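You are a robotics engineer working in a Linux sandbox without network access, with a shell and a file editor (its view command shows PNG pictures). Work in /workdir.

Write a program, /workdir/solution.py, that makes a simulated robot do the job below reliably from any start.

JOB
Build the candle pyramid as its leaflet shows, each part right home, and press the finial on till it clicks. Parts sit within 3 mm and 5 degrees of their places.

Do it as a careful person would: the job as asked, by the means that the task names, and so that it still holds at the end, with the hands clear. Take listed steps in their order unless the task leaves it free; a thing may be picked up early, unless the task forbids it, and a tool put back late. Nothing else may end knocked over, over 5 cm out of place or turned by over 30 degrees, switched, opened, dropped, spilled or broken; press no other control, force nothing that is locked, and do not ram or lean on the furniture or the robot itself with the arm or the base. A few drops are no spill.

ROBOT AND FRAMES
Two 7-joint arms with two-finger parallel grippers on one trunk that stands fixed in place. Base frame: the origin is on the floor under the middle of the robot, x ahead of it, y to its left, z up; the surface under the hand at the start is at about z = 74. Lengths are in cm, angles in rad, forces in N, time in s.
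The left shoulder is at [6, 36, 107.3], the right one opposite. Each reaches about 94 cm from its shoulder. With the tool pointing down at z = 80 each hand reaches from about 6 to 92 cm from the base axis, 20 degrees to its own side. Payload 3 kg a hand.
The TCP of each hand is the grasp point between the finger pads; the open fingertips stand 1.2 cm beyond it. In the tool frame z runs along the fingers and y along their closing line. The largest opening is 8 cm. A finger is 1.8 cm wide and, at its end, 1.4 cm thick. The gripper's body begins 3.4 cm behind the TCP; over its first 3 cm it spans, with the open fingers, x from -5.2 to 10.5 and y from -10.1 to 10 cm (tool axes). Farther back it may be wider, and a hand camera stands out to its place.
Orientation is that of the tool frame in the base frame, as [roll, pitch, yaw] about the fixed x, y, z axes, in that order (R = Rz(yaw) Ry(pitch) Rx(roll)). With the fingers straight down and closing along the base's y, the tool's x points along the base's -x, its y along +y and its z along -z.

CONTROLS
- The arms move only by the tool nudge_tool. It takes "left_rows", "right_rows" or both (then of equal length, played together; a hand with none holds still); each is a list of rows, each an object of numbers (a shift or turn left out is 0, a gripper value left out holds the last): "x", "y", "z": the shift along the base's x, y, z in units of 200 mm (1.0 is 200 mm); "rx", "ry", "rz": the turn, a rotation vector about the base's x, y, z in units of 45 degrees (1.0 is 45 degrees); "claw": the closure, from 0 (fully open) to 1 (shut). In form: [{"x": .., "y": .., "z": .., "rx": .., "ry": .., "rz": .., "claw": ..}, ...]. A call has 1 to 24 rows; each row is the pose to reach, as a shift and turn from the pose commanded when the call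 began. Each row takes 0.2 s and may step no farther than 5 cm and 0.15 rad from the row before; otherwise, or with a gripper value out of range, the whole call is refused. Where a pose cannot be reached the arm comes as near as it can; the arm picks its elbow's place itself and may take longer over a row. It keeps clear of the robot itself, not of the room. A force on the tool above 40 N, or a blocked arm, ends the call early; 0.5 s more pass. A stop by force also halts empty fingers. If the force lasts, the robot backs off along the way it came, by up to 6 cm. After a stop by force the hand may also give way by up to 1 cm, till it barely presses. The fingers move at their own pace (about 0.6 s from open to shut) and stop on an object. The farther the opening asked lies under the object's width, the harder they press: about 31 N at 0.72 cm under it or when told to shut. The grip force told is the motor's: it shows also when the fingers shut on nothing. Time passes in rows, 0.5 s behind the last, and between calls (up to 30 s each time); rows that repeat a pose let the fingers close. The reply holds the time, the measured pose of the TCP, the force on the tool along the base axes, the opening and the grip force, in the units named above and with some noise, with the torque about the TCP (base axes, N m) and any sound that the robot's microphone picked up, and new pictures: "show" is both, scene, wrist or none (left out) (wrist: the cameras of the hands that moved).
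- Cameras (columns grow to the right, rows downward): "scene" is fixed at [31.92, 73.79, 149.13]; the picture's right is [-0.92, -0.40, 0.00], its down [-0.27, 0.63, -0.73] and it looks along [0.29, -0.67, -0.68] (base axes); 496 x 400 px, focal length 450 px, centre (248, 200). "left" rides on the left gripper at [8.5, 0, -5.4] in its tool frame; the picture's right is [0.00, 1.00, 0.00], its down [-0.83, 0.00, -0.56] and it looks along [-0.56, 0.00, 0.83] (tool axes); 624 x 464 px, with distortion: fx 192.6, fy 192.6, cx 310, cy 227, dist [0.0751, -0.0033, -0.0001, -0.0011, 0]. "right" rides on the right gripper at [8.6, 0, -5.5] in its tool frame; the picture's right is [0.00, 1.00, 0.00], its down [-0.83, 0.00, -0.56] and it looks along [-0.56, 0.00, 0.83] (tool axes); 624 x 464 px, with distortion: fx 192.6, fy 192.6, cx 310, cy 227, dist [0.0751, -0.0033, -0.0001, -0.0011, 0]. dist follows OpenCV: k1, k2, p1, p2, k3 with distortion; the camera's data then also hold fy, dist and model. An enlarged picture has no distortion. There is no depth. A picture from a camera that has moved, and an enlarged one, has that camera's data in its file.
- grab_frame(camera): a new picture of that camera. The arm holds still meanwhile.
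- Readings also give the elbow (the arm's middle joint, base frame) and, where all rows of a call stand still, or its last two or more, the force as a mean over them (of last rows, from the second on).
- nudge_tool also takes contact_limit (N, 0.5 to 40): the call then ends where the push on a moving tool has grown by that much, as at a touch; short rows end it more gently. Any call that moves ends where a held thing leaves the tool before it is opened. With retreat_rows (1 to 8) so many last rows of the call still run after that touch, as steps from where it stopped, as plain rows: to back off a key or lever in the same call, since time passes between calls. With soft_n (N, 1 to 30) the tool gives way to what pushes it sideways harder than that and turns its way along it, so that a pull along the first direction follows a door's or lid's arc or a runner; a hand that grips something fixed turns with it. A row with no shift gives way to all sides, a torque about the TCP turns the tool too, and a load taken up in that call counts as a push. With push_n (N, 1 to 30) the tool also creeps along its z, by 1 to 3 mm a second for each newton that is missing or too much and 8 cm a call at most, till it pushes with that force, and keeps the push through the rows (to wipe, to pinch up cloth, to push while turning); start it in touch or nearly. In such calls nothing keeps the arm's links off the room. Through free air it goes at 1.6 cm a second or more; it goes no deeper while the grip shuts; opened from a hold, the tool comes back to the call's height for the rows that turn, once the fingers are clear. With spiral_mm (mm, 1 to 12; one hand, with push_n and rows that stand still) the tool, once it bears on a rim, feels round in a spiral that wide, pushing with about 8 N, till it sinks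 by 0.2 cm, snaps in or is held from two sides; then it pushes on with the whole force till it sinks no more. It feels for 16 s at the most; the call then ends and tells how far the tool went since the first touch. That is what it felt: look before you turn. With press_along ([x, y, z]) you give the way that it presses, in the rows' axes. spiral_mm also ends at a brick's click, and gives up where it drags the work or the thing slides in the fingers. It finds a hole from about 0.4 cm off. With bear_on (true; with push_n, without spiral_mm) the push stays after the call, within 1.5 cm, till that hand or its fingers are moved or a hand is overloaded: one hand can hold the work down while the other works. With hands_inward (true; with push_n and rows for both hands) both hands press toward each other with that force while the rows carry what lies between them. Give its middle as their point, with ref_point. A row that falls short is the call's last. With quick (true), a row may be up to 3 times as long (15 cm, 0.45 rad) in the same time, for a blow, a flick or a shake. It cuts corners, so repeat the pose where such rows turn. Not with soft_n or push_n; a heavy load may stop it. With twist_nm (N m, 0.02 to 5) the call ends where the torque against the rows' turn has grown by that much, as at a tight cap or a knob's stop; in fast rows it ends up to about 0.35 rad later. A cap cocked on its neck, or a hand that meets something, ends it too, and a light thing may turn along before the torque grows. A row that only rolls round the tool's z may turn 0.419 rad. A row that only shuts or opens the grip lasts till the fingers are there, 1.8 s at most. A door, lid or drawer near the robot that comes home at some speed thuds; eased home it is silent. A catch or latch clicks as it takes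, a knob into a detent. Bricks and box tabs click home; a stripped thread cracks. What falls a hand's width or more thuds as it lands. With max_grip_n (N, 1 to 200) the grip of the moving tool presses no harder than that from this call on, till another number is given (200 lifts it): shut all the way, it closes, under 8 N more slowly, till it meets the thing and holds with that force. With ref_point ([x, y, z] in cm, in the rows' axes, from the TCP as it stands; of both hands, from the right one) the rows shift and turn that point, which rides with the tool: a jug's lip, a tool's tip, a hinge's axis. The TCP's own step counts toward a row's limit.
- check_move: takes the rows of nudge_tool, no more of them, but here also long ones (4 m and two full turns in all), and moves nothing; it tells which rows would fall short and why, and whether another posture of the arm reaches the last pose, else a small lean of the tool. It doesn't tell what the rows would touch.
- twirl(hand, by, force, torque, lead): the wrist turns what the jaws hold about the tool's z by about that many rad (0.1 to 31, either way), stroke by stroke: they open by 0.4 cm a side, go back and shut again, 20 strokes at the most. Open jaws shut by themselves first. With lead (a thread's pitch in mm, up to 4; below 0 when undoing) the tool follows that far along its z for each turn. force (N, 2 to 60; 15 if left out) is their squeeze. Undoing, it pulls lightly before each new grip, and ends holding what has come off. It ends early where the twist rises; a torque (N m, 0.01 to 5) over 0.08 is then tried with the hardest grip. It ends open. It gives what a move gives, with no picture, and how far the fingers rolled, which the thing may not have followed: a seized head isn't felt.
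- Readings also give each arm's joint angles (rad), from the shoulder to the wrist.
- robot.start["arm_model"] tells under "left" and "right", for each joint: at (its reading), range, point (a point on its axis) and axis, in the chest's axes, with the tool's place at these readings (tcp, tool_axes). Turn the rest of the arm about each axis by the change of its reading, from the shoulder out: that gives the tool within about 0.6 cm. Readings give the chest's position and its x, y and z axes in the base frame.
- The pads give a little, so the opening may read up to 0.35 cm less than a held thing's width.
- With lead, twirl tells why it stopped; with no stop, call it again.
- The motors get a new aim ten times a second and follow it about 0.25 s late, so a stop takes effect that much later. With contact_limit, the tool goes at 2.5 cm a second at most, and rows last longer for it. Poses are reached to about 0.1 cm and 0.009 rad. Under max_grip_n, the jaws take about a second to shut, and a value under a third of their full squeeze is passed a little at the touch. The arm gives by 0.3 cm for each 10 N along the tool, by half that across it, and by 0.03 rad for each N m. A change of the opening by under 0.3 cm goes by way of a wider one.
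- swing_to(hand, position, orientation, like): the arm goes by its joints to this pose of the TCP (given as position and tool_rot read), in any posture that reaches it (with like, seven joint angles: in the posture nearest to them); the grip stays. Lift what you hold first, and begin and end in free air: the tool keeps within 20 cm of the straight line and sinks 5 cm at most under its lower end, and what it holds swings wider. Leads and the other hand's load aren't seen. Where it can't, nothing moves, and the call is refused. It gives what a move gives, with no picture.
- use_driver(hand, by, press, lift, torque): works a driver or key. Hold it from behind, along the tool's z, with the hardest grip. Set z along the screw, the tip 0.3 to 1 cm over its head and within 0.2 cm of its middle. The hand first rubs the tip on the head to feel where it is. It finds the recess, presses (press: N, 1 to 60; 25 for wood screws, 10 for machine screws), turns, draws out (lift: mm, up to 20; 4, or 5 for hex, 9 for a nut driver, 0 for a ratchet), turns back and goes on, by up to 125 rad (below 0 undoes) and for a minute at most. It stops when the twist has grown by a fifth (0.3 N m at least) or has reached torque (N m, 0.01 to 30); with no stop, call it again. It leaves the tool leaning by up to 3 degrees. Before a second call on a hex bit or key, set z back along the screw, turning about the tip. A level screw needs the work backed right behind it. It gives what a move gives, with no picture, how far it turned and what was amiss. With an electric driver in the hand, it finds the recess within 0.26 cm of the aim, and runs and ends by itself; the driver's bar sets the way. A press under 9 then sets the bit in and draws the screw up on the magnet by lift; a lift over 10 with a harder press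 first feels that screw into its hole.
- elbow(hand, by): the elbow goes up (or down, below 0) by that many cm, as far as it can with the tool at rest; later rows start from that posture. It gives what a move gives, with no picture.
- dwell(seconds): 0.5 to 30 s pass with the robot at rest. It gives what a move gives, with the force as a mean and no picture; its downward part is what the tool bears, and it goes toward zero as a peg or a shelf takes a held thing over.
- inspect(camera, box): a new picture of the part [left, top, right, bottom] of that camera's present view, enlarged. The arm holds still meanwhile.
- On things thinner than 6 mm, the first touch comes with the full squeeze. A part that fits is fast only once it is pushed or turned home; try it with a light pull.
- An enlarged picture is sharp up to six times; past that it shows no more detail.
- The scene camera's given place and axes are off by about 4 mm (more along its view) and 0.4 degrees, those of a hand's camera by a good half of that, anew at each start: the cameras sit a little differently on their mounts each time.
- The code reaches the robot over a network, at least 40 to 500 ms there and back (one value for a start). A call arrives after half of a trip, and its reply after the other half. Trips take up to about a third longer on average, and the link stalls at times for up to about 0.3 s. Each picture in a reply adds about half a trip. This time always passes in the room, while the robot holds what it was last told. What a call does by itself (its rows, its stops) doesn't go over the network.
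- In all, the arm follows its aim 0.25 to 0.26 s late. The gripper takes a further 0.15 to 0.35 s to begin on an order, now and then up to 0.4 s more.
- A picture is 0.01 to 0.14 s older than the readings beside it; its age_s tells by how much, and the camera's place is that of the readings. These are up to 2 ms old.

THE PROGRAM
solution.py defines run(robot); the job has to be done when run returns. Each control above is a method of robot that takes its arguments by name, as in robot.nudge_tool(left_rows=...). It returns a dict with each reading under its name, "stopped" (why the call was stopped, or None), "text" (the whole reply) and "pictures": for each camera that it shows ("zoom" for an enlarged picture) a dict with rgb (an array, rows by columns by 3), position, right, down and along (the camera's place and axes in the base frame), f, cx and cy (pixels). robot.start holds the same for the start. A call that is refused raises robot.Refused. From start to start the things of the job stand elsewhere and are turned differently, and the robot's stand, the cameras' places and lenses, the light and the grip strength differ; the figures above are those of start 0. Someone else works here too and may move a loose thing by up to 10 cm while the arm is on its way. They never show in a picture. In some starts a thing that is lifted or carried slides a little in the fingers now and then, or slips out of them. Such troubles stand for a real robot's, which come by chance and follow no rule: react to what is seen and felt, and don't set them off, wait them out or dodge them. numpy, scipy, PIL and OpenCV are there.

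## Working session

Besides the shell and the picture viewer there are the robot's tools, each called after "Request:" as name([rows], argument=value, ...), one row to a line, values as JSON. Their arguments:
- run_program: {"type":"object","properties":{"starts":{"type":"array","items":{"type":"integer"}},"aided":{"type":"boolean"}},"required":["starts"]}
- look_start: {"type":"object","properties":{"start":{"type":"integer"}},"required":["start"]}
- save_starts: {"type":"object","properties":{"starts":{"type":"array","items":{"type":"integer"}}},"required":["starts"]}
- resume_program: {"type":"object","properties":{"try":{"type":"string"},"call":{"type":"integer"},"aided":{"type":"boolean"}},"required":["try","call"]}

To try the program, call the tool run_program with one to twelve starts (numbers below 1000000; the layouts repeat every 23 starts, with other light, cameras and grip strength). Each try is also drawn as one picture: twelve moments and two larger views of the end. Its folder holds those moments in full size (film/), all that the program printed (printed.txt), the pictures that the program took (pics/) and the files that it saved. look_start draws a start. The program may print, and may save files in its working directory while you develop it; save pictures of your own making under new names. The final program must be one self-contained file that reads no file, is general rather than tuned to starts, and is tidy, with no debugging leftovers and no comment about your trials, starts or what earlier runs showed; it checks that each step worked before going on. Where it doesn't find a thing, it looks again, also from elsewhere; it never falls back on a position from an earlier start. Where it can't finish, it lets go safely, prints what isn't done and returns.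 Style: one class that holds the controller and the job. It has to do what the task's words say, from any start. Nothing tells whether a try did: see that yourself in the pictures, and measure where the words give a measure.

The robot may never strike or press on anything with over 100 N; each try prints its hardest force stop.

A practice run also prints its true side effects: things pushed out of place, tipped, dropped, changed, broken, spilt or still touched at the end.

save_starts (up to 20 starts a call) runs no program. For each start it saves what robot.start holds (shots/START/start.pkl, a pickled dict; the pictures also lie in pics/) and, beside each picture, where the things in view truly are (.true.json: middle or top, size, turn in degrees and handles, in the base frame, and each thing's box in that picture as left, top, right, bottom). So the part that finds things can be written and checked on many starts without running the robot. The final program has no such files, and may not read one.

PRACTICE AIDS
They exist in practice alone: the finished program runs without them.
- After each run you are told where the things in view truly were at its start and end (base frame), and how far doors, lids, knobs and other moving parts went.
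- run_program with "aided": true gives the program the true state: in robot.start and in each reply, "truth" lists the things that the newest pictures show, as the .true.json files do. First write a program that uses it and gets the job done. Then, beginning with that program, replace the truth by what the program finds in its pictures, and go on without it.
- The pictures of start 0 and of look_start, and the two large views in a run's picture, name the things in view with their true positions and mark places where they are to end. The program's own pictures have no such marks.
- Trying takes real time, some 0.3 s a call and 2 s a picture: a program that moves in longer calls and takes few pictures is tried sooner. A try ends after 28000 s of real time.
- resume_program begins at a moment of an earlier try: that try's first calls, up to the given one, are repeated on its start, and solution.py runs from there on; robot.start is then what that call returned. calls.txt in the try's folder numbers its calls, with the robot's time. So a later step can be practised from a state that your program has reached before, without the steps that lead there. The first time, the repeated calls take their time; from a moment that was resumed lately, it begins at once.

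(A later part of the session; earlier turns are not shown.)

```bash
cd /workdir && cat src/25_maps.py src/50_arms.py src/60_plans.py
```

```text
# ---------------------------------------------------------------- height maps of the table
TABLE_HEIGHT = 74.0
MAP_ORIGIN, MAP_CELL, MAP_SHAPE = np.array([20.0, -75.0]), 0.25, (400, 640)
MAP_SPOTS = (MAP_ORIGIN + MAP_CELL * np.moveaxis(np.indices(MAP_SHAPE), 0, -1)).astype(np.float32)


def cells_of(points):
    return tuple(np.clip((points[..., k] - MAP_ORIGIN[k]) / MAP_CELL + 0.5, 0, MAP_SHAPE[k] - 1).astype(np.int32)
                 for k in (0, 1))


def height_at(heights, points):
    return heights[cells_of(points)]


def disc(radius):
    span = np.arange(-int(radius / MAP_CELL + 0.5), int(radius / MAP_CELL + 0.5) + 1) * MAP_CELL
    return np.uint8(np.hypot(span, span[:, None]) <= radius + MAP_CELL / 2)


def height_map(bodies, ground, ceiling=np.inf):
    """The top of the bodies over each cell, leaving out the solids that reach above the ceiling."""
    heights = np.full(MAP_SHAPE, -np.inf, np.float32)
    for shape, place in bodies:
        for solid in shape.solids:
            points = moved(place, np.vstack([solid.faces[:, 0], solid.edges[:, 0]]))
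            if points[:, 2].max() < ceiling:
                np.maximum.at(heights, cells_of(points), points[:, 2])
    return np.maximum(cv2.morphologyEx(np.maximum(heights, 0), cv2.MORPH_CLOSE, np.ones((5, 5))), ground)


# ---------------------------------------------------------------- the hands and the arms
FINGER = make_shape(prism(STEEL, [(0, 1.2), (0, -.5), (.9, -2.2), (.9, -3.4), (2.5, -3.4), (2.5, -2.2), (1.5, -.5),
                                  (1.5, 1.2)], -.9, .9, ACROSS_X, .33))
PALM = make_shape(
    prism(STEEL, [(-1.8, -3.4), (-2.3, -10.5), (2.3, -10.5), (1.8, -3.4)], -10.3, 10.3, ACROSS_Y, .6),
    prism(STEEL, [(-1.8, -3.5), (-3.2, -9), (-3.2, -11.3), (3.2, -11.3), (3.2, -9), (1.8, -3.5)], -6, 6, ACROSS_Y, .6))
FITTINGS = make_shape(
    block(STEEL, (-5.2, -2), (-1.7, 1.7), (-8.2, -4.4), step=.6),
    prism(STEEL, [(2.5, -9), (2.5, -10.5), (8, -9.2), (11.1, -6.9), (9.2, -4.8), (7.3, -6.1)], -1.3, 1.3, ACROSS_Y, .6),
    prism(STEEL, circle(4.6, 16), -16, -11.2, step=.8), prism(STEEL, circle(5.5, 16), -26, -16, step=1.5),
    block(STEEL, (-2.5, 2.5), (-9.5, 9.5), (-15.5, -11), step=1))
HAND_BALLS = np.array([(0, 0, -2), (0, -5, -7), (0, 5, -7), (6, 0, -7), (0, 0, -15), (0, 0, -23)], float)
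FOREARM_BALLS = np.array([(-.5, 0), (4, 0), (8, 0), (8, 7), (6, 14), (2, 20), (0, 27), (0, 35)])    # inward, back
BALL, LINK = 7.0, 6.2   # the radius of these balls against the other arm, and against things
FULL_OPENING, WRIST = 8.0, 20.7    # the widest opening, and how far the wrist lies behind the TCP
CAMERA, CAMERA_PITCH = np.array([8.5, 0, -5.4]), 0.98    # its place on the hand, and its dip with the fingers down


def skin(shape, spacing):
    """Points about that far apart on a shape's surface, those on its creases first."""
    points = np.vstack([shape.edges[shape.crease > 0, 0], shape.faces[:, 0]])
    return points[np.unique(np.floor(points / spacing), axis=0, return_index=True)[1]].astype(np.float32)


FINGER_SKIN = np.vstack([FINGER.hull, skin(FINGER, 0.6)])
BODY_SKIN = np.vstack([PALM.hull, FITTINGS.hull, skin(PALM, 1.2), skin(FITTINGS, 1.2)])


def finger_places(opening):
    return [spin(angle) @ pose((0, opening / 2, 0)) for angle in (0, np.pi)]


def finger_skin(opening):
    return np.vstack([moved(place, FINGER_SKIN) for place in finger_places(opening)])


def hand_bodies(tool, opening):
    return [(FINGER, tool @ place) for place in finger_places(opening - 0.1)] + [(PALM, tool), (FITTINGS, tool)]


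def pointing(position, yaw=0.0, tilt=0.0):
    """A tool pose with the fingers down, tilted ahead (camera low) and then turned about the vertical."""
    return pose(position, (0, 0, yaw)) @ pose(turn=(0, np.pi - tilt, 0))


def frame(position, axes):
    place = pose(position)
    place[:3, :3] = Rotation.from_matrix(np.transpose(axes)).as_matrix()
    return place


def tool_pose(name, reply):
    return pose(reply[f'{name}_position'], Rotation.from_euler('xyz', reply[f'{name}_tool_rot']).as_rotvec())


def camera_pose(picture):
    return frame(picture['position'], [picture[axis] for axis in ('right', 'down', 'along')])


def make_arm(name, start):
    """An arm's kinematic model in the base frame and its camera, yet to be calibrated."""
    model, chest = start['arm_model'][name], frame(start['chest position'], start['chest axes'])
    axes, (low, high) = unit(model['axis']) @ chest[:3, :3].T, np.transpose(model['range'])
    margins = np.array([.08, .08, .08, .08, .08, .08, .25])
    picture = start['pictures'][name]
    lens = Record(f=picture['f'], centre=np.array([picture['cx'], picture['cy']]), dist=picture['dist'],
                  size=np.array(np.shape(picture['rgb'])[1::-1]),
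                  mount=inverse(tool_pose(name, start)) @ camera_pose(picture))
    return Record(name=name, side=1 if name == 'left' else -1, at=np.array(model['at']), axes=axes,
                  points=moved(chest, np.array(model['point'])), crosses=np.cross(np.eye(3), axes[:, None]),
                  home=chest @ frame(model['tcp'], model['tool_axes']),
                  low=np.maximum(low + margins, [-9, -9, -9, 0.62, -2.3, 0.2, -9]),
                  high=np.minimum(high - margins, [9, 9, 9, 9, 2.3, 9, 9]),
                  lens=lens, correction=np.eye(4), shift=np.zeros(3), bias=np.zeros(3), tone=None,
                  play=np.zeros(3), load=None, grip=None, failures=[])


def arm_chain(arm, joints):
    """The tool's poses, and each joint's points and axes, for rows of joint angles."""
    turn, shift = np.tile(np.eye(3), (len(joints), 1, 1)), 0
    points, axes = np.empty((2, len(joints), 7, 3))
    for k, angle in enumerate((joints - arm.at).T[..., None, None]):
        points[:, k], axes[:, k] = turn @ arm.points[k] + shift, turn @ arm.axes[k]
        cross = arm.crosses[k]
        turn = turn @ (np.eye(3) + np.sin(angle) * cross + (1 - np.cos(angle)) * (cross @ cross))
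        shift = points[:, k] - turn @ arm.points[k]
    tools = np.tile(np.eye(4), (len(joints), 1, 1))
    tools[:, :3, :3], tools[:, :3, 3] = turn, shift
    return tools @ arm.home, points, axes


def arm_balls(arm, joints):
    """Centres of the balls that cover the forearm and the wrist."""
    _, points, axes = arm_chain(arm, joints)
    wrist, inward, along = points[:, 5], -arm.side * axes[:, 5], axes[:, 4]
    back = along * np.sign(((points[:, 3] - wrist) * along).sum(1, keepdims=True))
    return wrist[:, None] + FOREARM_BALLS @ np.stack([inward, back], 1)


def spread_over(tools, points):
    """Points given in the tool frame, for each of the tool poses."""
    return points @ tools[:, :3, :3].transpose(0, 2, 1) + tools[:, None, :3, 3]


def solve_arm(arm, targets):
    """Joint angles with the elbow up for each tool pose, and their strain (infinite where out of reach)."""
    joints = np.tile(arm.at * [1, 1, 0, 1, 0, 1, 1], (len(targets), 1))
    middle, ease = (arm.low + arm.high) / 2, np.array([1, 1, .6, 1, 1, 1, 3])
    for attempt in range(16):
        tools, points, axes = arm_chain(arm, joints)
        twist = np.cross(tools[:, :3, :3], targets[:, :3, :3], axis=1).sum(2)
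        error = np.c_[(targets[:, :3, 3] - tools[:, :3, 3]) / 40, twist / 2]
        if attempt == 0:
            match = (tools[:, :3, :2] * targets[:, :3, :2]).sum((1, 2))
            joints[:, 6] += np.arctan2((twist * axes[:, 6]).sum(1), match)
            continue
        rates = np.concatenate([np.cross(axes, tools[:, None, :3, 3] - points) / 40, axes], 2)
        pull = -joints * [0, 0, .15, 0, .1, 0, 0] * (attempt < 12)
        eased = rates * ease[:, None]
        wanted = error - np.einsum('njk,nj->nk', rates, pull)
        step = pull + (eased @ np.linalg.solve(rates.transpose(0, 2, 1) @ eased + 0.004 * np.eye(6),
                                               wanted[..., None]))[..., 0]
        joints += step / np.maximum(1, np.abs(step).max(1, keepdims=True) / 0.5)
        joints[:, :6] = np.clip(joints[:, :6], arm.low[:6], arm.high[:6])
    joints[:, 6] = middle[6] + wrapped(joints[:, 6] - middle[6])
    margin = np.minimum(joints - arm.low, arm.high - joints)
    crossed = np.maximum(0, -arm.side * points[:, 5, 1] - 8)
    strain = np.square(np.maximum(0, 1 - margin / 0.4)).sum(1) + 0.2 * joints[:, 4] ** 2 + (crossed / 14) ** 2
    return joints, np.where((length(error) < 0.004) & (margin.min(1) >= 0) & (crossed < 28), strain, np.inf)


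def within_reach(arm, tools):
    """The tool poses, with those that are too far away drawn in towards the shoulder."""
    tools, far = tools.copy(), np.arange(len(tools))
    for _ in range(10):
        joints, strain = solve_arm(arm, tools[far])
        far = far[np.isinf(strain) & (joints[:, 3] < arm.low[3] + 0.15)]
        if not len(far):
            break
        tools[far, :2, 3] -= 1.5 * unit(tools[far, :2, 3] - arm.points[1, :2])
    return tools


# ---------------------------------------------------------------- the leaflet's steps, grips and routes
LEANS = np.radians([0, *np.outer([6, 12, 18, 24, 30, 38, 46, 55, 65, 77, 90], [1, -1]).flat])
PAD_SPOTS = [((0, 0, .35), 0), ((0, 0, .75), .4), ((.4, 0, .8), 3), ((-.4, 0, .8), 3)]    # with the cost of each
ROUND = [(spin(k * np.pi / 12), 0) for k in range(24)]
ENDS = [(np.eye(4), 0), (spin(np.pi), 0)]
FLIPPED = [(pose((0, 0, 13.69), (0, np.pi, 0)) @ turn, .01) for turn, _ in ROUND]
# The jaws roll a vane's square stem flat if it is off by little; beyond that they may wedge it or roll it over.
STEM = pose((0, 0, .575))
ROLLED = [(STEM @ pose(turn=(angle, 0, 0)) @ inverse(STEM), 20 * angle ** 2 if abs(angle) < .4 else 7)
          for angle in np.radians([0, *np.outer([4, 9, 15, 21, 30, 40], [1, -1]).flat])]
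ALIKE = 0.05                    # the highest cost of an aspect for a part in a rack or a seat
SKEWS = (.45, -.45, .85, -.85)  # by how much (rad) the closing jaws may swing a lying vane round
ON_TIP = pose(turn=(0, 1.25, 0))    # stood on its tip like this and let go, a vane falls face up
RACK_GRIP = Record(tool=pointing((0, 10, 2.6)), width=2.4, cost=0)
VANE_TRAY.opening, VANE_TRAY.aspects = 4.0, np.array([
    pose((x, 10, 0), (0, 0, yaw)) @ pose((0, -10, 0)) for x in np.linspace(-13, 13, 11) for yaw in (0, np.pi)])


def make_step(kind, number, carrier, seats, depth, holds, opening, aspects=ROUND, lean=0.0, rolls=(0,)):
    """Adds to a kind of part: its step's number in the leaflet; its seats on its carrier and how deep it sinks in
    there; its holds as (x, z, width), the best first; the jaws' opening for it; the motions that leave it alike
    to the jaws, each with a cost; the best lean of the tool, and its rolls about the part's x axis."""
    vars(kind).update(number=number, carrier=carrier, seats=seats, depth=depth, holds=holds, opening=opening, lean=lean,
                      rolls=rolls, grips=None, aspects=np.array([aspect for aspect, _ in aspects]),
                      aspect_costs=np.array([cost for _, cost in aspects]))
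    return kind


STEPS = [
    make_step(TURNTABLE, 2, BASE, [pose((0, 0, BASE_TOP + .19))], 2.8, [(0, 13.55, 1.2), (0, 11, 1.2), (0, 8, 1.2)], 3.2),
    make_step(TREE, 3, TURNTABLE, PEGS[:1], 1.12, [(0, 1.58, 2.98), (0, 2.88, 2.39), (0, 4.18, 1.68)], 4.2, lean=.52),
    make_step(TOADSTOOL, 3, TURNTABLE, PEGS[1:2], 1.12, [(0, 3.25, 2.89), (0, 1.1, 2.2)], 4.2, lean=.52),
    make_step(ACORN, 3, TURNTABLE, PEGS[2:], 1.12, [(0, 2.45, 2.76)], 4.1, lean=.52),
    make_step(CANDLE, 4, BASE, [pose(cup) @ pose((0, 0, .2)) for cup in CUPS], 1.4,
              [(0, 4.4, 1.39), (0, 5.2, 1.39), (0, 3.6, 1.39)], 3),
    make_step(PILLAR, 5, BASE, [pose((x, 0, BASE_TOP - 1.34)) for x in (-7.8, 7.8)], 1.34,
              [(0, 11.5, 1.77), (0, 7.5, 1.79)], 3.4, ROUND + FLIPPED),
    make_step(BAR, 6, BASE, [pose((0, 0, BASE_TOP + 11.01))], 3.3, [(4, .69, 2.4), (5, .69, 2.4), (4, 1.38, 2.4)], 3.8,
              ENDS),
    make_step(HUB, 7, TURNTABLE, [pose((0, 0, SHAFT_TOP))], 2.9, [(0, .9, 5.79)], 7.4),
    make_step(VANE, 8, HUB, SOCKETS, 1.29, [(2.1, .575, 1.16)], 2.3, ROLLED, rolls=np.arange(4) * np.pi / 2),
    make_step(FINIAL, 9, HUB, [pose((0, 0, HUB_TOP))], 1.1, [(0, 2.1, 2.2), (0, 1.7, 2.2)], 3.5)]


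def cost_of(choice):
    return choice.cost


def is_round(kind):
    """Whether the part may sit on its seat turned any way about its axis."""
    return len(kind.aspects) >= len(ROUND)


def grips_of(kind):
    """The tool's poses in the part's frame at which only the pads touch it, the best first."""
    if kind.grips is None:
        points, kind.grips = skin(kind.shape, 0.3), []
        for (rank, (x, z, width)), roll, yaw, lean, (spot, cost) in itertools.product(
                enumerate(kind.holds), kind.rolls, (0,) if is_round(kind) else (0, np.pi), LEANS, PAD_SPOTS):
            tool = pose((x, 0, z), (roll, 0, 0)) @ pointing((0, 0, 0), yaw, lean) @ inverse(pose(spot))
            local = moved(inverse(tool), points)
            if (all(shape_distance(FINGER, moved(inverse(p), local)).min() > -0.1 for p in finger_places(width))
                    and all(shape_distance(shape, local).min() > 0.25 for shape in (PALM, FITTINGS))):
                cost += 0.8 * rank + 1.5 * abs(lean - kind.lean) + 1.6 * bool(roll)
                kind.grips.append(Record(tool=tool, width=width, cost=cost))
        kind.grips.sort(key=cost_of)
    return kind.grips


def make_room(heights):
    """The heights that fingers and palm keep above at three grades of ease, and those for travel and the arm."""
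    def widened(radius, margin):
        return cv2.dilate(heights, disc(radius)) + margin

    wide = arm = heights
    for inner in np.arange(0, LINK, 0.5):
        wide = cv2.dilate(wide, disc(0.5))
        arm = np.maximum(arm, wide + np.float32(np.sqrt(LINK ** 2 - inner ** 2)))
    return Record(fingers=[widened(.25, -.25), widened(.5, -.05), widened(1, .15)], travel=widened(3, 2.5),
                  body=[widened(.75, .3), widened(1.25, .6), widened(2.25, 1)], arm=[arm, cv2.dilate(arm, disc(2)) + 1])


def headroom(heights, points):
    return (points[..., 2] - height_at(heights, points)).min(-1)


def ease_of(maps, tools, points):
    """How many of the maps the points keep above, for each tool pose."""
    grades = np.zeros(len(tools), int)
    for first in range(0, len(tools), 200):
        spread = spread_over(tools[first:first + 200].astype(np.float32), points)
        cells = cells_of(spread)
        grades[first:first + 200] = sum((spread[..., 2] > heights[cells]).all(1) for heights in maps)
    return grades


def reach_costs(arms, room, tools, opening):
    """For each arm, the cost of coming down on each of the tool poses from above."""
    shape, tools = tools.shape[:-2], tools.reshape(-1, 4, 4)
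    costs = np.full((len(arms), len(tools)), np.inf)
    index = np.flatnonzero((tools[:, 2, 2] < 0.1) & (np.abs(tools[:, 2, 1]) < 0.55))
    ease = ease_of(room.fingers, tools[index], np.float32(finger_skin(opening)))
    index, ease = index[ease > 0], ease[ease > 0]
    ease = np.minimum(ease, ease_of(room.body, tools[index], BODY_SKIN))
    index, ease = index[ease > 0], ease[ease > 0]
    for k, arm in enumerate(arms if len(index) else ()):
        joints, strain = solve_arm(arm, tools[index])
        high = np.isfinite(strain) & (joints[:, 3] < 1.2)
        strain[high] = np.maximum(strain[high], solve_arm(arm, pose(7 * UP) @ tools[index[high]])[1])
        balls = arm_balls(arm, joints)
        free = sum(headroom(heights, balls) > 0 for heights in room.arm)
        costs[k, index] = strain + np.array([0, 4, 1.2, 0])[ease] + np.array([np.inf, 3, 0])[free]
        for failed in arm.failures:
            costs[k] += 3 * np.exp(-length(tools[:, :3, 3] - failed[:3, 3]) / 3 - turn_between(tools, failed) / 0.6)
    return costs.reshape(len(arms), *shape)


def opening_for(kind, skew):
    return kind.opening + 3 * abs(skew)


def handling(arms, room, kind, places, grips, most=np.inf, skew=0.0):
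    """By arm, pose of the part and grip: the least cost of having the hand there, turned by the skew about the
    vertical, and the aspect that gives it, out of those that cost the most or less."""
    index = np.flatnonzero(kind.aspect_costs <= most)
    tools = np.array(places)[:, None, None] @ kind.aspects[index, None] @ np.array([grip.tool for grip in grips])
    tools[..., :3, :3] = spin(skew)[:3, :3] @ tools[..., :3, :3]
    costs = reach_costs(arms, room, tools, opening_for(kind, skew)) + kind.aspect_costs[index, None]
    return costs.min(2), index[costs.argmin(2)]


def free_skews(kind, place, heights):
    """The skews through which a lying part can swing about its hold without meeting anything."""
    pivot, points = moved(place, np.array([kind.holds[0][0], 0, kind.holds[0][1]])), moved(place, skin(kind.shape, 0.5))
    return [skew for skew in SKEWS
            if all(headroom(heights, pivot + moved(spin(share * skew), points - pivot)) > -0.4 for share in (0.5, 1))]


def lies_on(thing, tray):
    return shape_distance(tray.kind.shape, moved(inverse(tray.place) @ thing.place, thing.kind.shape.hull)).min() < 0.2


def is_wedged(arm):
    """Whether the jaws hold a vane's stem by its edges."""
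    return arm.load.kind is VANE and arm.opening > VANE.holds[0][2] + 0.12


def rolls_in_jaws(arm):
    """The poses into which the jaws may have rolled the vane that they hold."""
    _, y, z = arm.tool[:3, 1] @ arm.load.place[:3, :3]
    angles = wrapped(np.arctan2(z, y) + np.pi / 4 * is_wedged(arm), np.pi / 2) + np.array([0, -np.pi / 2, np.pi / 2])
    return [arm.load.place @ STEM @ pose(turn=(angle, 0, 0)) @ inverse(STEM) for angle in angles]


def resting_places(kind, heights, table, centre):
    """Poses in which the part can be laid down on open spots that are neither near the centre nor behind it."""
    level = cv2.morphologyEx(heights, cv2.MORPH_GRADIENT, np.ones((3, 3))) < 0.1
    level &= table & (heights < heights.min() + TRAY_TOP + 0.3)
    space = MAP_CELL * cv2.distanceTransform(np.uint8(level), cv2.DIST_L2, 5) - kind.shape.radius
    space[(space < 0.5) | (length(np.minimum(MAP_SPOTS - centre[:2], (0, np.inf))) < 18 + kind.shape.radius)] = -np.inf
    cells = {np.argmax(np.minimum(space, 5) - 0.12 * length(MAP_SPOTS - (60, y))) for y in (30, 0, -30)}
    places, rests = [], kind.rests[bool(kind.slots):] + [ON_TIP] * (kind is VANE)
    for cell, rest in itertools.product([c for c in cells if space.flat[c] > 0], rests):
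        for k in range(1 if is_round(kind) and abs(rest[2, 2]) > 0.99 else 8):
            attitude = spin(k * np.pi / 4) @ rest @ pose(-kind.shape.middle)
            height = heights.flat[cell] - moved(attitude, kind.shape.hull)[:, 2].min()
            places.append(shifted(attitude, (*MAP_SPOTS.reshape(-1, 2)[cell], height)))
    return places


def all_balls(arm, tools, joints):
    """Centres of the balls that cover the hand and the arm, for each tool pose."""
    return np.concatenate([spread_over(tools, HAND_BALLS), arm_balls(arm, joints)], 1)


def ball_gaps(balls, others):
    """For each set of balls, its gap to the other balls."""
    return length(balls[:, :, None] - others.reshape(-1, 3)).min((1, 2)) - 2 * BALL


def routes(arm, target, points, room, low):
    """Ways from the tool's pose to above the target, straight and bowed, that keep its points over the things."""
    start, share = arm.tool, np.linspace(0, 1, 30)
    ends = solve_arm(arm, np.array([start, target]))[0]
    ends[0, 6] = arm.joints[6] + wrapped(ends[0, 6] - arm.joints[6])
    tools = arm_chain(arm, ends[0] + share[:, None] * (ends[1] - ends[0]))[0]
    errors = turn_of(np.array([start @ inverse(tools[0]), target @ inverse(tools[-1])]))
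    tools[:, :3, :3] = Rotation.from_rotvec(np.c_[1 - share, share] @ errors).as_matrix() @ tools[:, :3, :3]
    way = target[:3, 3] - start[:3, 3]
    for bow in (0, .2, -.2, .4, -.4, .6, -.6):
        path = tools.copy()
        path[:, :3, 3] = start[:3, 3] + np.outer(share, way) + np.outer(np.sin(np.pi * share), bow * np.cross(UP, way))
        if low:
            path[:-1, 2, 3] = min(start[2, 3], target[2, 3])
        needed = path[:, 2, 3] - np.minimum(headroom(room.travel, spread_over(path, points)) - 2 * (not low), 0)
        needed[1:-1] = np.max([needed[:-2], needed[1:-1], needed[2:]], 0)
        path[:, 2, 3] = np.minimum(np.maximum.accumulate(needed), np.maximum.accumulate(needed[::-1])[::-1])
        yield within_reach(arm, path)


def paced(path, pace):
    """Poses along a path, each at most the pace (cm) and an eighth of a radian from the one before."""
    spans = np.maximum(length(np.diff(path[:, :3, 3], axis=0)) / pace, turn_between(path[1:], path[:-1]) / 0.125)
    times = np.r_[0, np.cumsum(spans + 1e-6)]
    steps = np.linspace(0, times[-1], int(times[-1]) + 2)[1:]
    poses = np.tile(np.eye(4), (len(steps), 1, 1))
    poses[:, :3, :3] = Slerp(times, Rotation.from_matrix(path[:, :3, :3]))(steps).as_matrix()
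    poses[:, :3, 3] = np.transpose([np.interp(steps, times, path[:, k, 3]) for k in range(3)])
    return poses


def viewpoints(point, distances, elevations):
    """Tool poses from which the hand's camera sees the point clear of the fingers."""
    tools = []
    for distance, elevation, azimuth, (dip, swerve) in itertools.product(
            distances, np.radians(elevations), np.arange(16) * np.pi / 8, [(.2, 0), (.5, 0), (.25, .5), (.25, -.5)]):
        tool = pointing(point + distance * polar(np.cos(elevation), azimuth, np.sin(elevation)),
                        azimuth + np.pi + swerve, CAMERA_PITCH + dip - elevation)
        tools.append(tool @ pose(-CAMERA))
    return np.array(tools)


def seated_pose(kind, seat, place):
    """The pose on the seat for a part that is now at the place; a round one keeps its spin."""
    if not is_round(kind):
        return seat
    return shifted(levelled(place, seat[:3, 2]), seat[:3, 3] - place[:3, 3])
```

```bash
cd /workdir && cat src/80_builder.py src/82_survey.py
```

```text
# ---------------------------------------------------------------- the controller and the job
# How far a fit may shift (cm) and turn (rad) a thing.
FLAT, LOOSE = (1, 1, .05, .003, .003, .1), (.5, .5, .2, .1, .1, .2)
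SEATED, HELD = (.2, .2, .05, .015, .015, .06), (.3, .1, .3, .03, .15, .03)
FOUND, SURE = 0.3, 0.55     # the score of a fit that counts, and of one that needs no second search
HIDDEN = 0.5                # the share of one full view below which a thing counts as hidden
EASY, HANDY = 11, 6         # the cost of a move, and of taking a part, that needs no alternative
REGRIP, AWKWARD = 6, 7      # the cost of laying a part down on the way, and of a grip that does not suit its lie
TURNING = 2.5               # the cost of turning the turntable
DRAW = 3.8                  # how far (cm) the vanes' tray may be drawn nearer
MOST_MOVES, MOST_SETBACKS = 120, 14
TOUCH = 5                   # the force (N) that ends a careful move
SQUEEZE = 0.55              # by how much (cm) the opening asked of the jaws lies under a held part's width


class Builder:
    """Moves the arms, keeps track of the things on the table and builds the pyramid."""

    def __init__(self, robot):
        self.robot = robot
        self.arms = [make_arm(name, robot.start) for name in ('left', 'right')]
        self.things, self.surveys, self.moves = [], 0, 0
        self.calibrated = self.drawn = self.clicked = False
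        self.ground, self.table = TABLE_HEIGHT, np.ones(MAP_SHAPE, bool)
        self.clutter = np.full(MAP_SHAPE, TABLE_HEIGHT + 20, np.float32)
        self.read(robot.start)

    # ------------------------------------------------------------ what is known
    def other(self, arm):
        return self.arms[arm is self.arms[0]]

    def all_of(self, *kinds):
        return [thing for thing in self.things if any(thing.kind is kind for kind in kinds)]

    def loose(self, *kinds):
        return [thing for thing in self.all_of(*kinds) if thing.seat is None]

    def riders(self, carrier):
        return [thing for thing in self.things if thing.kind.carrier is carrier.kind and thing.seat is not None]

    def carrier(self, kind):
        return self.all_of(kind.carrier)[0]

    def holder(self, thing):
        return next((arm for arm in self.arms if arm.load is thing), None)

    def centre(self):
        return self.all_of(BASE)[0].place[:3, 3]

    def bodies(self, *without):
        return [(thing.kind.shape, thing.place) for thing in self.things if not any(thing is w for w in without)]

    def heights(self, *without):
        """The height map of all that isn't held."""
        return np.maximum(self.clutter, height_map(self.bodies(*without, *[a.load for a in self.arms]), self.ground))

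    def room(self, *without):
        return make_room(self.heights(*without))

    # ------------------------------------------------------------ moving
    def read(self, reply):
        for sound in re.findall('snap|click|pop', reply.get('text', '').partition('heard:')[2]):
            self.clicked = sound != 'pop'
        for arm in self.arms:
            arm.reading = tool_pose(arm.name, reply)
            arm.tool = shifted(arm.reading, arm.bias + arm.shift)
            arm.joints, arm.opening = np.array(reply[f'{arm.name}_joint angles']), reply[f'{arm.name}_width']
            arm.slack = reply[f'{arm.name}_gripper_force'] < 3 or arm.opening < 0.3
            if arm.load:
                arm.load.place = arm.tool @ inverse(arm.grip.tool)
        return reply

    def command(self, arm, steps, opening=None, **options):
        """One call with rows of a shift (cm) and a turn (rad) each; notices when a held part comes loose."""
        claw = {} if opening is None else {'claw': 1 - opening / FULL_OPENING}
        steps = steps / np.repeat([20, np.pi / 4], 3)
        rows = [dict(zip(('x', 'y', 'z', 'rx', 'ry', 'rz'), step), **claw) for step in steps.tolist()]
        reply = self.read(self.robot.nudge_tool(**{f'{arm.name}_rows': rows}, **options))
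        for hand in self.arms:
            if hand.load and (hand.slack or 'left the tool' in str(reply['stopped'])):
                self.secure(hand)
        return reply

    def secure(self, arm):
        """Shuts the jaws further on a part that has come loose in them, if it is still there."""
        thing, arm.load = arm.load, None
        self.stay(arm, 2, max(arm.opening - SQUEEZE, 0))
        if arm.slack:
            self.forget(thing)
            raise RuntimeError(f'the {thing.kind.name} slipped out of the fingers')
        arm.load = thing

    def stay(self, arm, rows, opening=None, **options):
        return self.command(arm, np.zeros((rows, 6)), opening, **options)

    def nudge(self, arm, poses, opening=None, **options):
        """Leads the tool through the poses in one call. The arm lands a little off at random, so only half of
        its last small miss is made up for."""
        steps = np.c_[poses[:, :3, 3] - arm.tool[:3, 3] + arm.play, turn_of(poses @ inverse(arm.tool))]
        reply = self.command(arm, steps, opening, **options)
        miss = arm.tool[:3, 3] - poses[-1, :3, 3]
        arm.play = 0.5 * miss * (length(miss) < 0.2 and not reply['stopped'])
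        return reply

    def follow(self, arm, poses, opening=None, **options):
        """Leads the tool through any number of poses; tells whether a touch that was asked for ended the move."""
        skip = 1
        while len(poses):
            poses = np.concatenate([paced(np.array([arm.tool, poses[0]]), 4.5), poses[1:]])
            rows = poses[:24]
            if self.nudge(arm, rows, opening, **options)['stopped']:
                if 'contact_limit' in options:
                    return True
                raise RuntimeError(f'the {arm.name} arm was stopped on its way')
            misses = length(rows[:, :3, 3] - arm.tool[:3, 3]) + 10 * turn_between(rows, arm.tool)
            if misses[-1] < 2.5:
                poses = poses[24:]
            elif skip > 4:
                raise RuntimeError(f'the {arm.name} arm fell short of its aim')
            else:
                poses, skip = poses[min(misses.argmin() + 1 + skip, len(poses) - 1):], 2 * skip
        return False

    def move(self, arm, target, pace, opening=None, **options):
        return self.follow(arm, paced(np.array([arm.tool, target]), pace), opening, **options)

    def feel(self, arm, target, pace=0.5):
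        """Moves the tool towards the target till it touches something; tells how far (cm) it stays short."""
        self.move(arm, target, pace, contact_limit=TOUCH)
        return length(arm.tool[:3, 3] - target[:3, 3])

    def balls(self, arm):
        return all_balls(arm, arm.tool[None], arm.joints[None])

    def travel(self, arm, target, opening=None, ask_way=True):
        """Takes the tool over the things to the target, or to as near above it as leaves room all round."""
        room, other = self.room(), self.other(arm)
        points = np.vstack([finger_skin(max(arm.opening, opening or 0)), BODY_SKIN])
        if arm.load:
            points = np.vstack([points, moved(inverse(arm.grip.tool), skin(arm.load.kind.shape, 0.8))])
        ways = []
        for path in routes(arm, target, points, room, low=bool(arm.load)):
            joints, strain = solve_arm(arm, path)
            balls = all_balls(arm, path, joints)
            gaps = ball_gaps(balls, self.balls(other))
            blocked = gaps.min() < min(1.5, gaps[0] - 0.5)
            cost = length(np.diff(path[:, :3, 3], axis=0)).sum() / 15 + np.minimum(strain, 30).mean() + 4 * blocked
            cost += np.sum(headroom(room.arm[1], balls[:, len(HAND_BALLS):]) < 0)
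            cost += np.sum(headroom(room.travel, spread_over(path, points)) < -1)
            if arm.load:
                spots = path[:, :3, 3]
                cost += np.mean(spots[:, 2]) / 3 + 8 * np.mean(~height_at(self.table, spots))
                cost += 8 * np.mean(length((spots - self.centre())[:, :2]) < 13)
            ways.append(Record(cost=cost, path=path, blocked=blocked))
        way = min(ways, key=cost_of)
        if way.blocked and ask_way:
            self.park(other)
            return self.travel(arm, target, opening, False)
        self.follow(arm, paced(np.concatenate([[arm.tool], way.path]), 2.6 if arm.load else 3.5), opening)
        self.straighten(arm, headroom(room.travel, moved(arm.tool, points)))

    def straighten(self, arm, clearance):
        """Brings the arm back to the posture that its moves are planned for, if it has strayed from it."""
        (joints,), (strain,) = solve_arm(arm, arm.reading[None])
        stray = np.abs(joints - arm.joints)[:3].max()
        if strain < np.inf and stray > 0.3:
            if clearance > 4 + 6 * stray and not arm.load:
                self.read(self.robot.swing_to(
                    hand=arm.name, position=arm.reading[:3, 3].tolist(), like=joints.tolist(),
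                    orientation=Rotation.from_matrix(arm.reading[:3, :3]).as_euler('xyz').tolist()))
            else:
                self.read(self.robot.elbow(hand=arm.name, by=30))

    def park(self, arm):
        self.travel(arm, pointing((46, 42 * arm.side, self.ground + 32)), ask_way=False)

    # ------------------------------------------------------------ looking
    def snap(self, arm, point, radius):
        """An enlarged picture of the ball round the point from the arm's camera."""
        lens = arm.lens
        local = moved(inverse(arm.tool @ lens.mount), point)
        depth = max(local[2], 1)
        rays = np.clip(local[:2] / depth + np.outer([-1, 1], lens.size / lens.size[1] * radius / depth), -1.6, 1.6)
        squares = np.square(rays.mean(0)).sum()
        corners = lens.centre + lens.f * rays * (1 + lens.dist[0] * squares + lens.dist[1] * squares ** 2)
        half = np.maximum(np.ptp(corners, axis=0), lens.size / 6) / 2
        box = np.clip(corners.mean(0), 20, lens.size - 20) + np.outer([-1, 1], half)
        reply = self.robot.inspect(camera=arm.name, box=np.clip(box, 0, lens.size).astype(int).ravel().tolist())
        picture = reply['pictures']['zoom']
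        view = Record(arm=arm, reading=arm.reading, given=camera_pose(picture), f=picture['f'],
                      centre=np.array([picture['cx'], picture['cy']]), codes=None, ridges=None, surface=None,
                      image=cv2.GaussianBlur(np.uint8(picture['rgb']), (0, 0), 0.8),
                      hands=[body for a in self.arms for body in hand_bodies(a.tool, a.opening)])
        view.place = shifted(view.given @ arm.correction, arm.shift)
        mark_known([view], [])
        return view

    def snap_both(self, point, radius):
        return [self.snap(arm, point, radius) for arm in self.arms]

    def sound(self, point):
        """A picture from above the point that also holds, from a second one beside it, the heights that it shows."""
        arm = self.arms[bool(point[1] < 0)]
        self.travel(arm, pointing((*point[:2], self.ground + 26)))
        view = self.snap(arm, point, 16)
        self.move(arm, shifted(arm.tool, (0, -5 * arm.side, 0)), 2.5)
        view.surface = surface_heights(view, self.snap(arm, point, 16), self.ground)
        return view

    def overview(self):
        """Pictures of the whole table from above; each survey takes them from other places."""
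        views, swerve = [], (0, -0.9, 0.9)[self.surveys % 3]
        self.surveys += 1
        for arm in self.arms:
            for x, y in (54, 16), (80, 14), (78, 42), (54, 46):
                spot = np.array([x + 3 * swerve, y * arm.side - 4 * swerve, self.ground])
                self.travel(arm, pointing(spot + 33 * UP, swerve * arm.side), None if arm.load else FULL_OPENING)
                views.append(self.snap(arm, spot + 3 * UP, 22))
        return views

    def side_views(self, height, radius):
        """Pictures from four sides of the ball at that height over the base."""
        point = self.centre() + height * UP
        views, eyes = [], [point + UP]
        for arm in self.arms * 2:
            self.take_post(arm, point, eyes, self.balls(self.other(arm)))
            views.append(self.snap(arm, point, radius))
            eyes.append(views[-1].place[:3, 3])
        return views

    def take_post(self, arm, point, eyes, keep_off, sights=np.zeros((0, 3)), bodies=()):
        """Brings the arm's camera to where it sees the point across the other eyes' lines of sight, with little
        of the sights hidden by the bodies, and stays clear of the balls; tells whether there is such a place."""
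        room, points = self.room(), np.vstack([finger_skin(FULL_OPENING), BODY_SKIN])
        tools = np.concatenate([[arm.tool], viewpoints(point, (25, 34, 44), (20, 34, 50))])
        joints, costs = solve_arm(arm, tools)
        balls, cameras = all_balls(arm, tools, joints), tools @ arm.lens.mount
        gaps, lines = ball_gaps(balls, keep_off), point - cameras[:, :3, 3]
        rays = np.einsum('ni,nij->nj', unit(lines), cameras[:, :3, :3])
        costs += 4 * ((unit(lines) @ unit(point - np.array(eyes)).T) ** 4).sum(1) + length(lines) / 15
        costs += 3 * np.square(np.maximum(0, 1 - gaps / 14)) + 0.25 * np.abs(joints - arm.joints).max(1)
        costs[1:] += 0.7
        costs[(gaps < 3) | (rays[:, 2] < 0.72) | (rays[:, 1] > 0.1) | (rays[:, 1] < -0.55)
              | (headroom(room.travel, spread_over(tools, points)) < 0)
              | (headroom(room.arm[1], balls[:, len(HAND_BALLS):]) < 0)] = np.inf
        best, least = None, np.inf
        for k in np.argsort(costs)[:40]:
            if costs[k] < least:
                cost = costs[k] + 5 * hidden(sights, cameras[k, :3, 3], bodies).sum() / max(len(sights), 1)
                best, least = (k, cost) if cost < least else (best, least)
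        if best:
            self.travel(arm, tools[best], FULL_OPENING)
        return best is not None

    # ------------------------------------------------------------ surveying the table
    def floor(self, ceiling=3.3):
        """The height map of the low things on which others may rest."""
        low = [(t.kind.shape, t.place) for t in self.all_of(BASE, CANDLE_TRAY, VANE_TRAY, TURNTABLE)]
        return cv2.erode(height_map(low, self.ground, self.ground + ceiling), disc(0.3))

    def free_fit(self, kind, start, views, others):
        """A fit of a thing that is neither held nor seated; all but the parts stand flat on the table."""
        spreads = LOOSE if kind.carrier else FLAT
        if spreads is FLAT:
            start = pose((*start[:2, 3], self.ground), heading(start) * UP)
        return judged_fit(kind.shape, start, views, others, spreads, reach=0.4 + 0.03 * kind.shape.radius)

    def adopt(self, kind, starts, views):
        """Takes the starts that fit the views well as things of that kind, as many as are missing."""
        fits = [self.free_fit(kind, start, views, self.bodies()) for start in starts]
        for fit in sorted(fits, key=lambda f: -f.score):
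            points = moved(fit.place, kind.shape.faces[few(len(kind.shape.faces), 60), 0])
            shared = max([np.mean(shape_distance(shape, moved(inverse(place), points)) < 0.35)
                          for shape, place in self.bodies() if shape is kind.shape or shape.radius < 10], default=0)
            if fit.score > FOUND and shared < 0.4 and self.missing(kind):
                self.things.append(Record(kind=kind, place=fit.place, seat=None, aside=False))

    def missing(self, kind):
        return kind.count - len(self.all_of(kind))

    def search(self, kind, views, area):
        """Looks for the missing things of a kind: in their rack first, then all over the area."""
        self.adopt(kind, self.slot_places(kind), views)
        if self.missing(kind):
            mark_known(views, self.bodies())
            count = self.missing(kind)
            if kind.material == FELT:
                starts = tray_guesses(kind, views, self.ground, self.table)
            else:
                starts = guesses(kind, views, self.floor(), area, 9 + 3 * count)[:2 + 2 * count]
            self.adopt(kind, starts, views)

    def take_stock(self, views):
        """Finds the things that are missing in the views, and maps whatever else lies on the table."""
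        for kind in VANE_TRAY, CANDLE_TRAY, LEAFLET, TURNTABLE:
            if self.missing(kind):
                self.search(kind, views, self.table)
        mark_known(views, self.bodies())
        unknown = np.uint8(clutter_map(views, self.ground, self.table) > self.ground + 0.3)
        heaps = cv2.morphologyEx(unknown, cv2.MORPH_OPEN, disc(4.5))
        area = cv2.dilate(np.uint8(self.table), np.ones((41, 41))) > heaps
        for kind in CANDLE, PILLAR, BAR, VANE, HUB, TREE, TOADSTOOL, ACORN, FINIAL:
            if self.missing(kind):
                self.search(kind, views, area)
        mark_known(views, self.bodies())
        self.clutter = clutter_map(views, self.ground, self.table)

    def first_look(self, views):
        """Finds the table and the base, and calibrates the cameras on the base: from afar, then from near."""
        for arm in self.arms:
            arm.tone = table_tone([view for view in views if view.arm is arm])
        self.things, self.table = [], table_cells(views, self.ground)
        self.search(BASE, views, self.table)
        if self.missing(BASE):
            raise RuntimeError('the base is not in sight')
        base = self.things[0]
        base.place = calibrate(self.arms, views, base.place)
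        self.take_stock(views)
        views += self.side_views(3, 11)
        base.place = calibrate(self.arms, views, base.place)
        self.ground, self.calibrated = base.place[2, 3], True
        for arm in self.arms:
            self.stay(arm, 1)

    def find_base(self, views):
        """Finds the base again, wherever it now stands with all that sits on it."""
        base = self.all_of(BASE)[0]
        if not self.refit(base, views):
            mark_known(views, [])
            fits = [self.free_fit(BASE, start, views, [])
                    for start in guesses(BASE, views, height_map([], self.ground), self.table, 12)[:4]]
            fit = max(fits, key=lambda f: f.score, default=None)
            if not fit or fit.score < FOUND / 2:
                raise RuntimeError('the base is not in sight')
            self.relocate(base, min(fit.place, fit.place @ spin(np.pi), key=lambda p: turn_between(p, base.place)))

    def review(self, things, views):
        """Measures the things anew, forgets those that are gone and notes which parts sit home."""
        for thing in things:
            if not self.refit(thing, views):
                self.forget(thing)
            elif thing.kind.carrier:
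                self.note_seat(thing, 1 if thing.seat is None else 2)

    def survey(self):
        """Looks the table over and brings all that is known up to date; where a part lies close to an unknown
        thing, it also takes that thing's heights."""
        views = self.overview()
        if not self.calibrated:
            self.first_look(views)
        self.find_base(views)
        if self.riders(self.all_of(BASE)[0]):
            views += self.side_views(9, 12)
        self.review([thing for thing in self.in_order()[1:] if not self.holder(thing)], views)
        self.take_stock(views)
        for thing in self.in_order():
            if thing.kind.carrier and thing.seat is None and not self.holder(thing):
                self.note_seat(thing)
        near, sounded = cv2.dilate(self.clutter, np.ones((81, 81))), []
        for point in [moved(thing.place, thing.kind.shape.middle) for thing in self.loose(*STEPS)]:
            if height_at(near, point) > self.ground + 4 and all(length(point - other) > 9 for other in sounded):
                sounded.append(point)
                views.append(self.sound(point))
        if sounded:
            mark_known(views, self.bodies())
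            self.clutter = clutter_map(views, self.ground, self.table)

    # ------------------------------------------------------------ keeping track
    def in_order(self):
        return [thing for kind in (BASE, CANDLE_TRAY, VANE_TRAY, LEAFLET, *STEPS) for thing in self.all_of(kind)]

    def forget(self, thing):
        self.things = [t for t in self.things if t is not thing]
        for rider in self.riders(thing):
            rider.seat = None

    def relocate(self, thing, place):
        """Notes a new pose of a thing and of all that sits on it."""
        for rider in self.riders(thing):
            self.relocate(rider, place @ inverse(thing.place) @ rider.place)
        thing.place = place
        arm = self.holder(thing)
        if arm:
            arm.grip = Record(tool=inverse(place) @ arm.tool, width=arm.grip.width, cost=0)

    def find_spin(self, thing, views):
        """Finds how far the turntable or the hub has spun, by its pegs or sockets and the parts on them, from
        the views that show them all; in doubt it has not spun."""
        key = moved(thing.place, thing.kind.key.edges[:, 0])
        views = [view for view in views if in_picture(view, pixels_of(view, key)[0]).all()]
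        riders = [rider for rider in self.riders(thing) if length(rider.kind.seats[0][:2, 3]) > 0]
        angles = np.linspace(-0.5, 0.5, 181) * (2 * np.pi if riders else thing.kind.period)
        turns = np.array([thing.place @ spin(angle) @ inverse(thing.place) for angle in angles])
        mark_known(views, [], [(arm.load.kind.shape, arm.load.place) for arm in self.arms if arm.load])
        scores = likeness(thing.kind.key, turns @ thing.place, views, 0.12) + 0.01
        scores += sum(likeness(rider.kind.shape, turns @ rider.place, views, 0.3) for rider in riders)
        best = np.argmax(scores * (1 + 0.2 * np.exp(-np.square(angles / 0.15))))
        for body in thing, *riders:
            body.place = turns[best] @ body.place

    def refit(self, thing, views, about=None):
        """Measures a thing anew near its last pose; tells whether it is there, as a seated one is while hidden."""
        kind, arm = thing.kind, self.holder(thing)
        if thing.seat is not None and kind.key:
            self.find_spin(thing, views)
        others = self.bodies(thing)

        def fitted(start):
            if arm:
                return judged_fit(kind.shape, start, views, others, HELD, arm.tool)
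            if thing.seat is not None:
                return judged_fit(kind.shape, start, views, others, SEATED, thing.place if about is None else about)
            return self.free_fit(kind, start, views, others)

        first, *starts = rolls_in_jaws(arm) if arm and kind is VANE else [thing.place]
        fit = fitted(first)
        if fit.score < (SURE if kind.carrier else FOUND) and thing.seat is None:
            mark_known(views, others)
            for start in starts + polished(kind, np.array([first] * 5), views, 1.2)[:2]:
                second = fitted(start)
                fit = second if second.score > fit.score + 0.05 else fit
        if fit.score > (FOUND if thing.seat is None and not arm else FOUND / 2):
            self.relocate(thing, fit.place)
            return True
        return thing.seat is not None and fit.shown < HIDDEN

    def must_refit(self, thing, views, about=None):
        if not self.refit(thing, views, about):
            raise RuntimeError(f'the {thing.kind.name} is not where it was expected')

    def note_seat(self, thing, leniency=1.0):
        """Notes whether a part sits right home, and on which seat."""
        kind, thing.seat = thing.kind, None
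        if not any(carrier.kind is BASE or carrier.seat is not None for carrier in self.all_of(kind.carrier)):
            return
        if kind is FINIAL and not self.clicked:
            return
        for seat in self.free_seats(kind):
            homes = self.carrier(kind).place @ kind.seats[seat] @ kind.aspects[kind.aspect_costs <= ALIKE]
            home = homes[turn_between(homes, thing.place).argmin()]
            turn = angle_between(home[:3, 2], thing.place[:3, 2]) if is_round(kind) else turn_between(home, thing.place)
            off = moved(thing.place - home, kind.shape.middle * is_round(kind))
            if length(off / (0.4, 0.4, 0.25)) < leniency and turn < 0.11 * leniency:
                thing.seat = seat
                if kind is not VANE:
                    self.relocate(thing, seated_pose(kind, home, thing.place))
```

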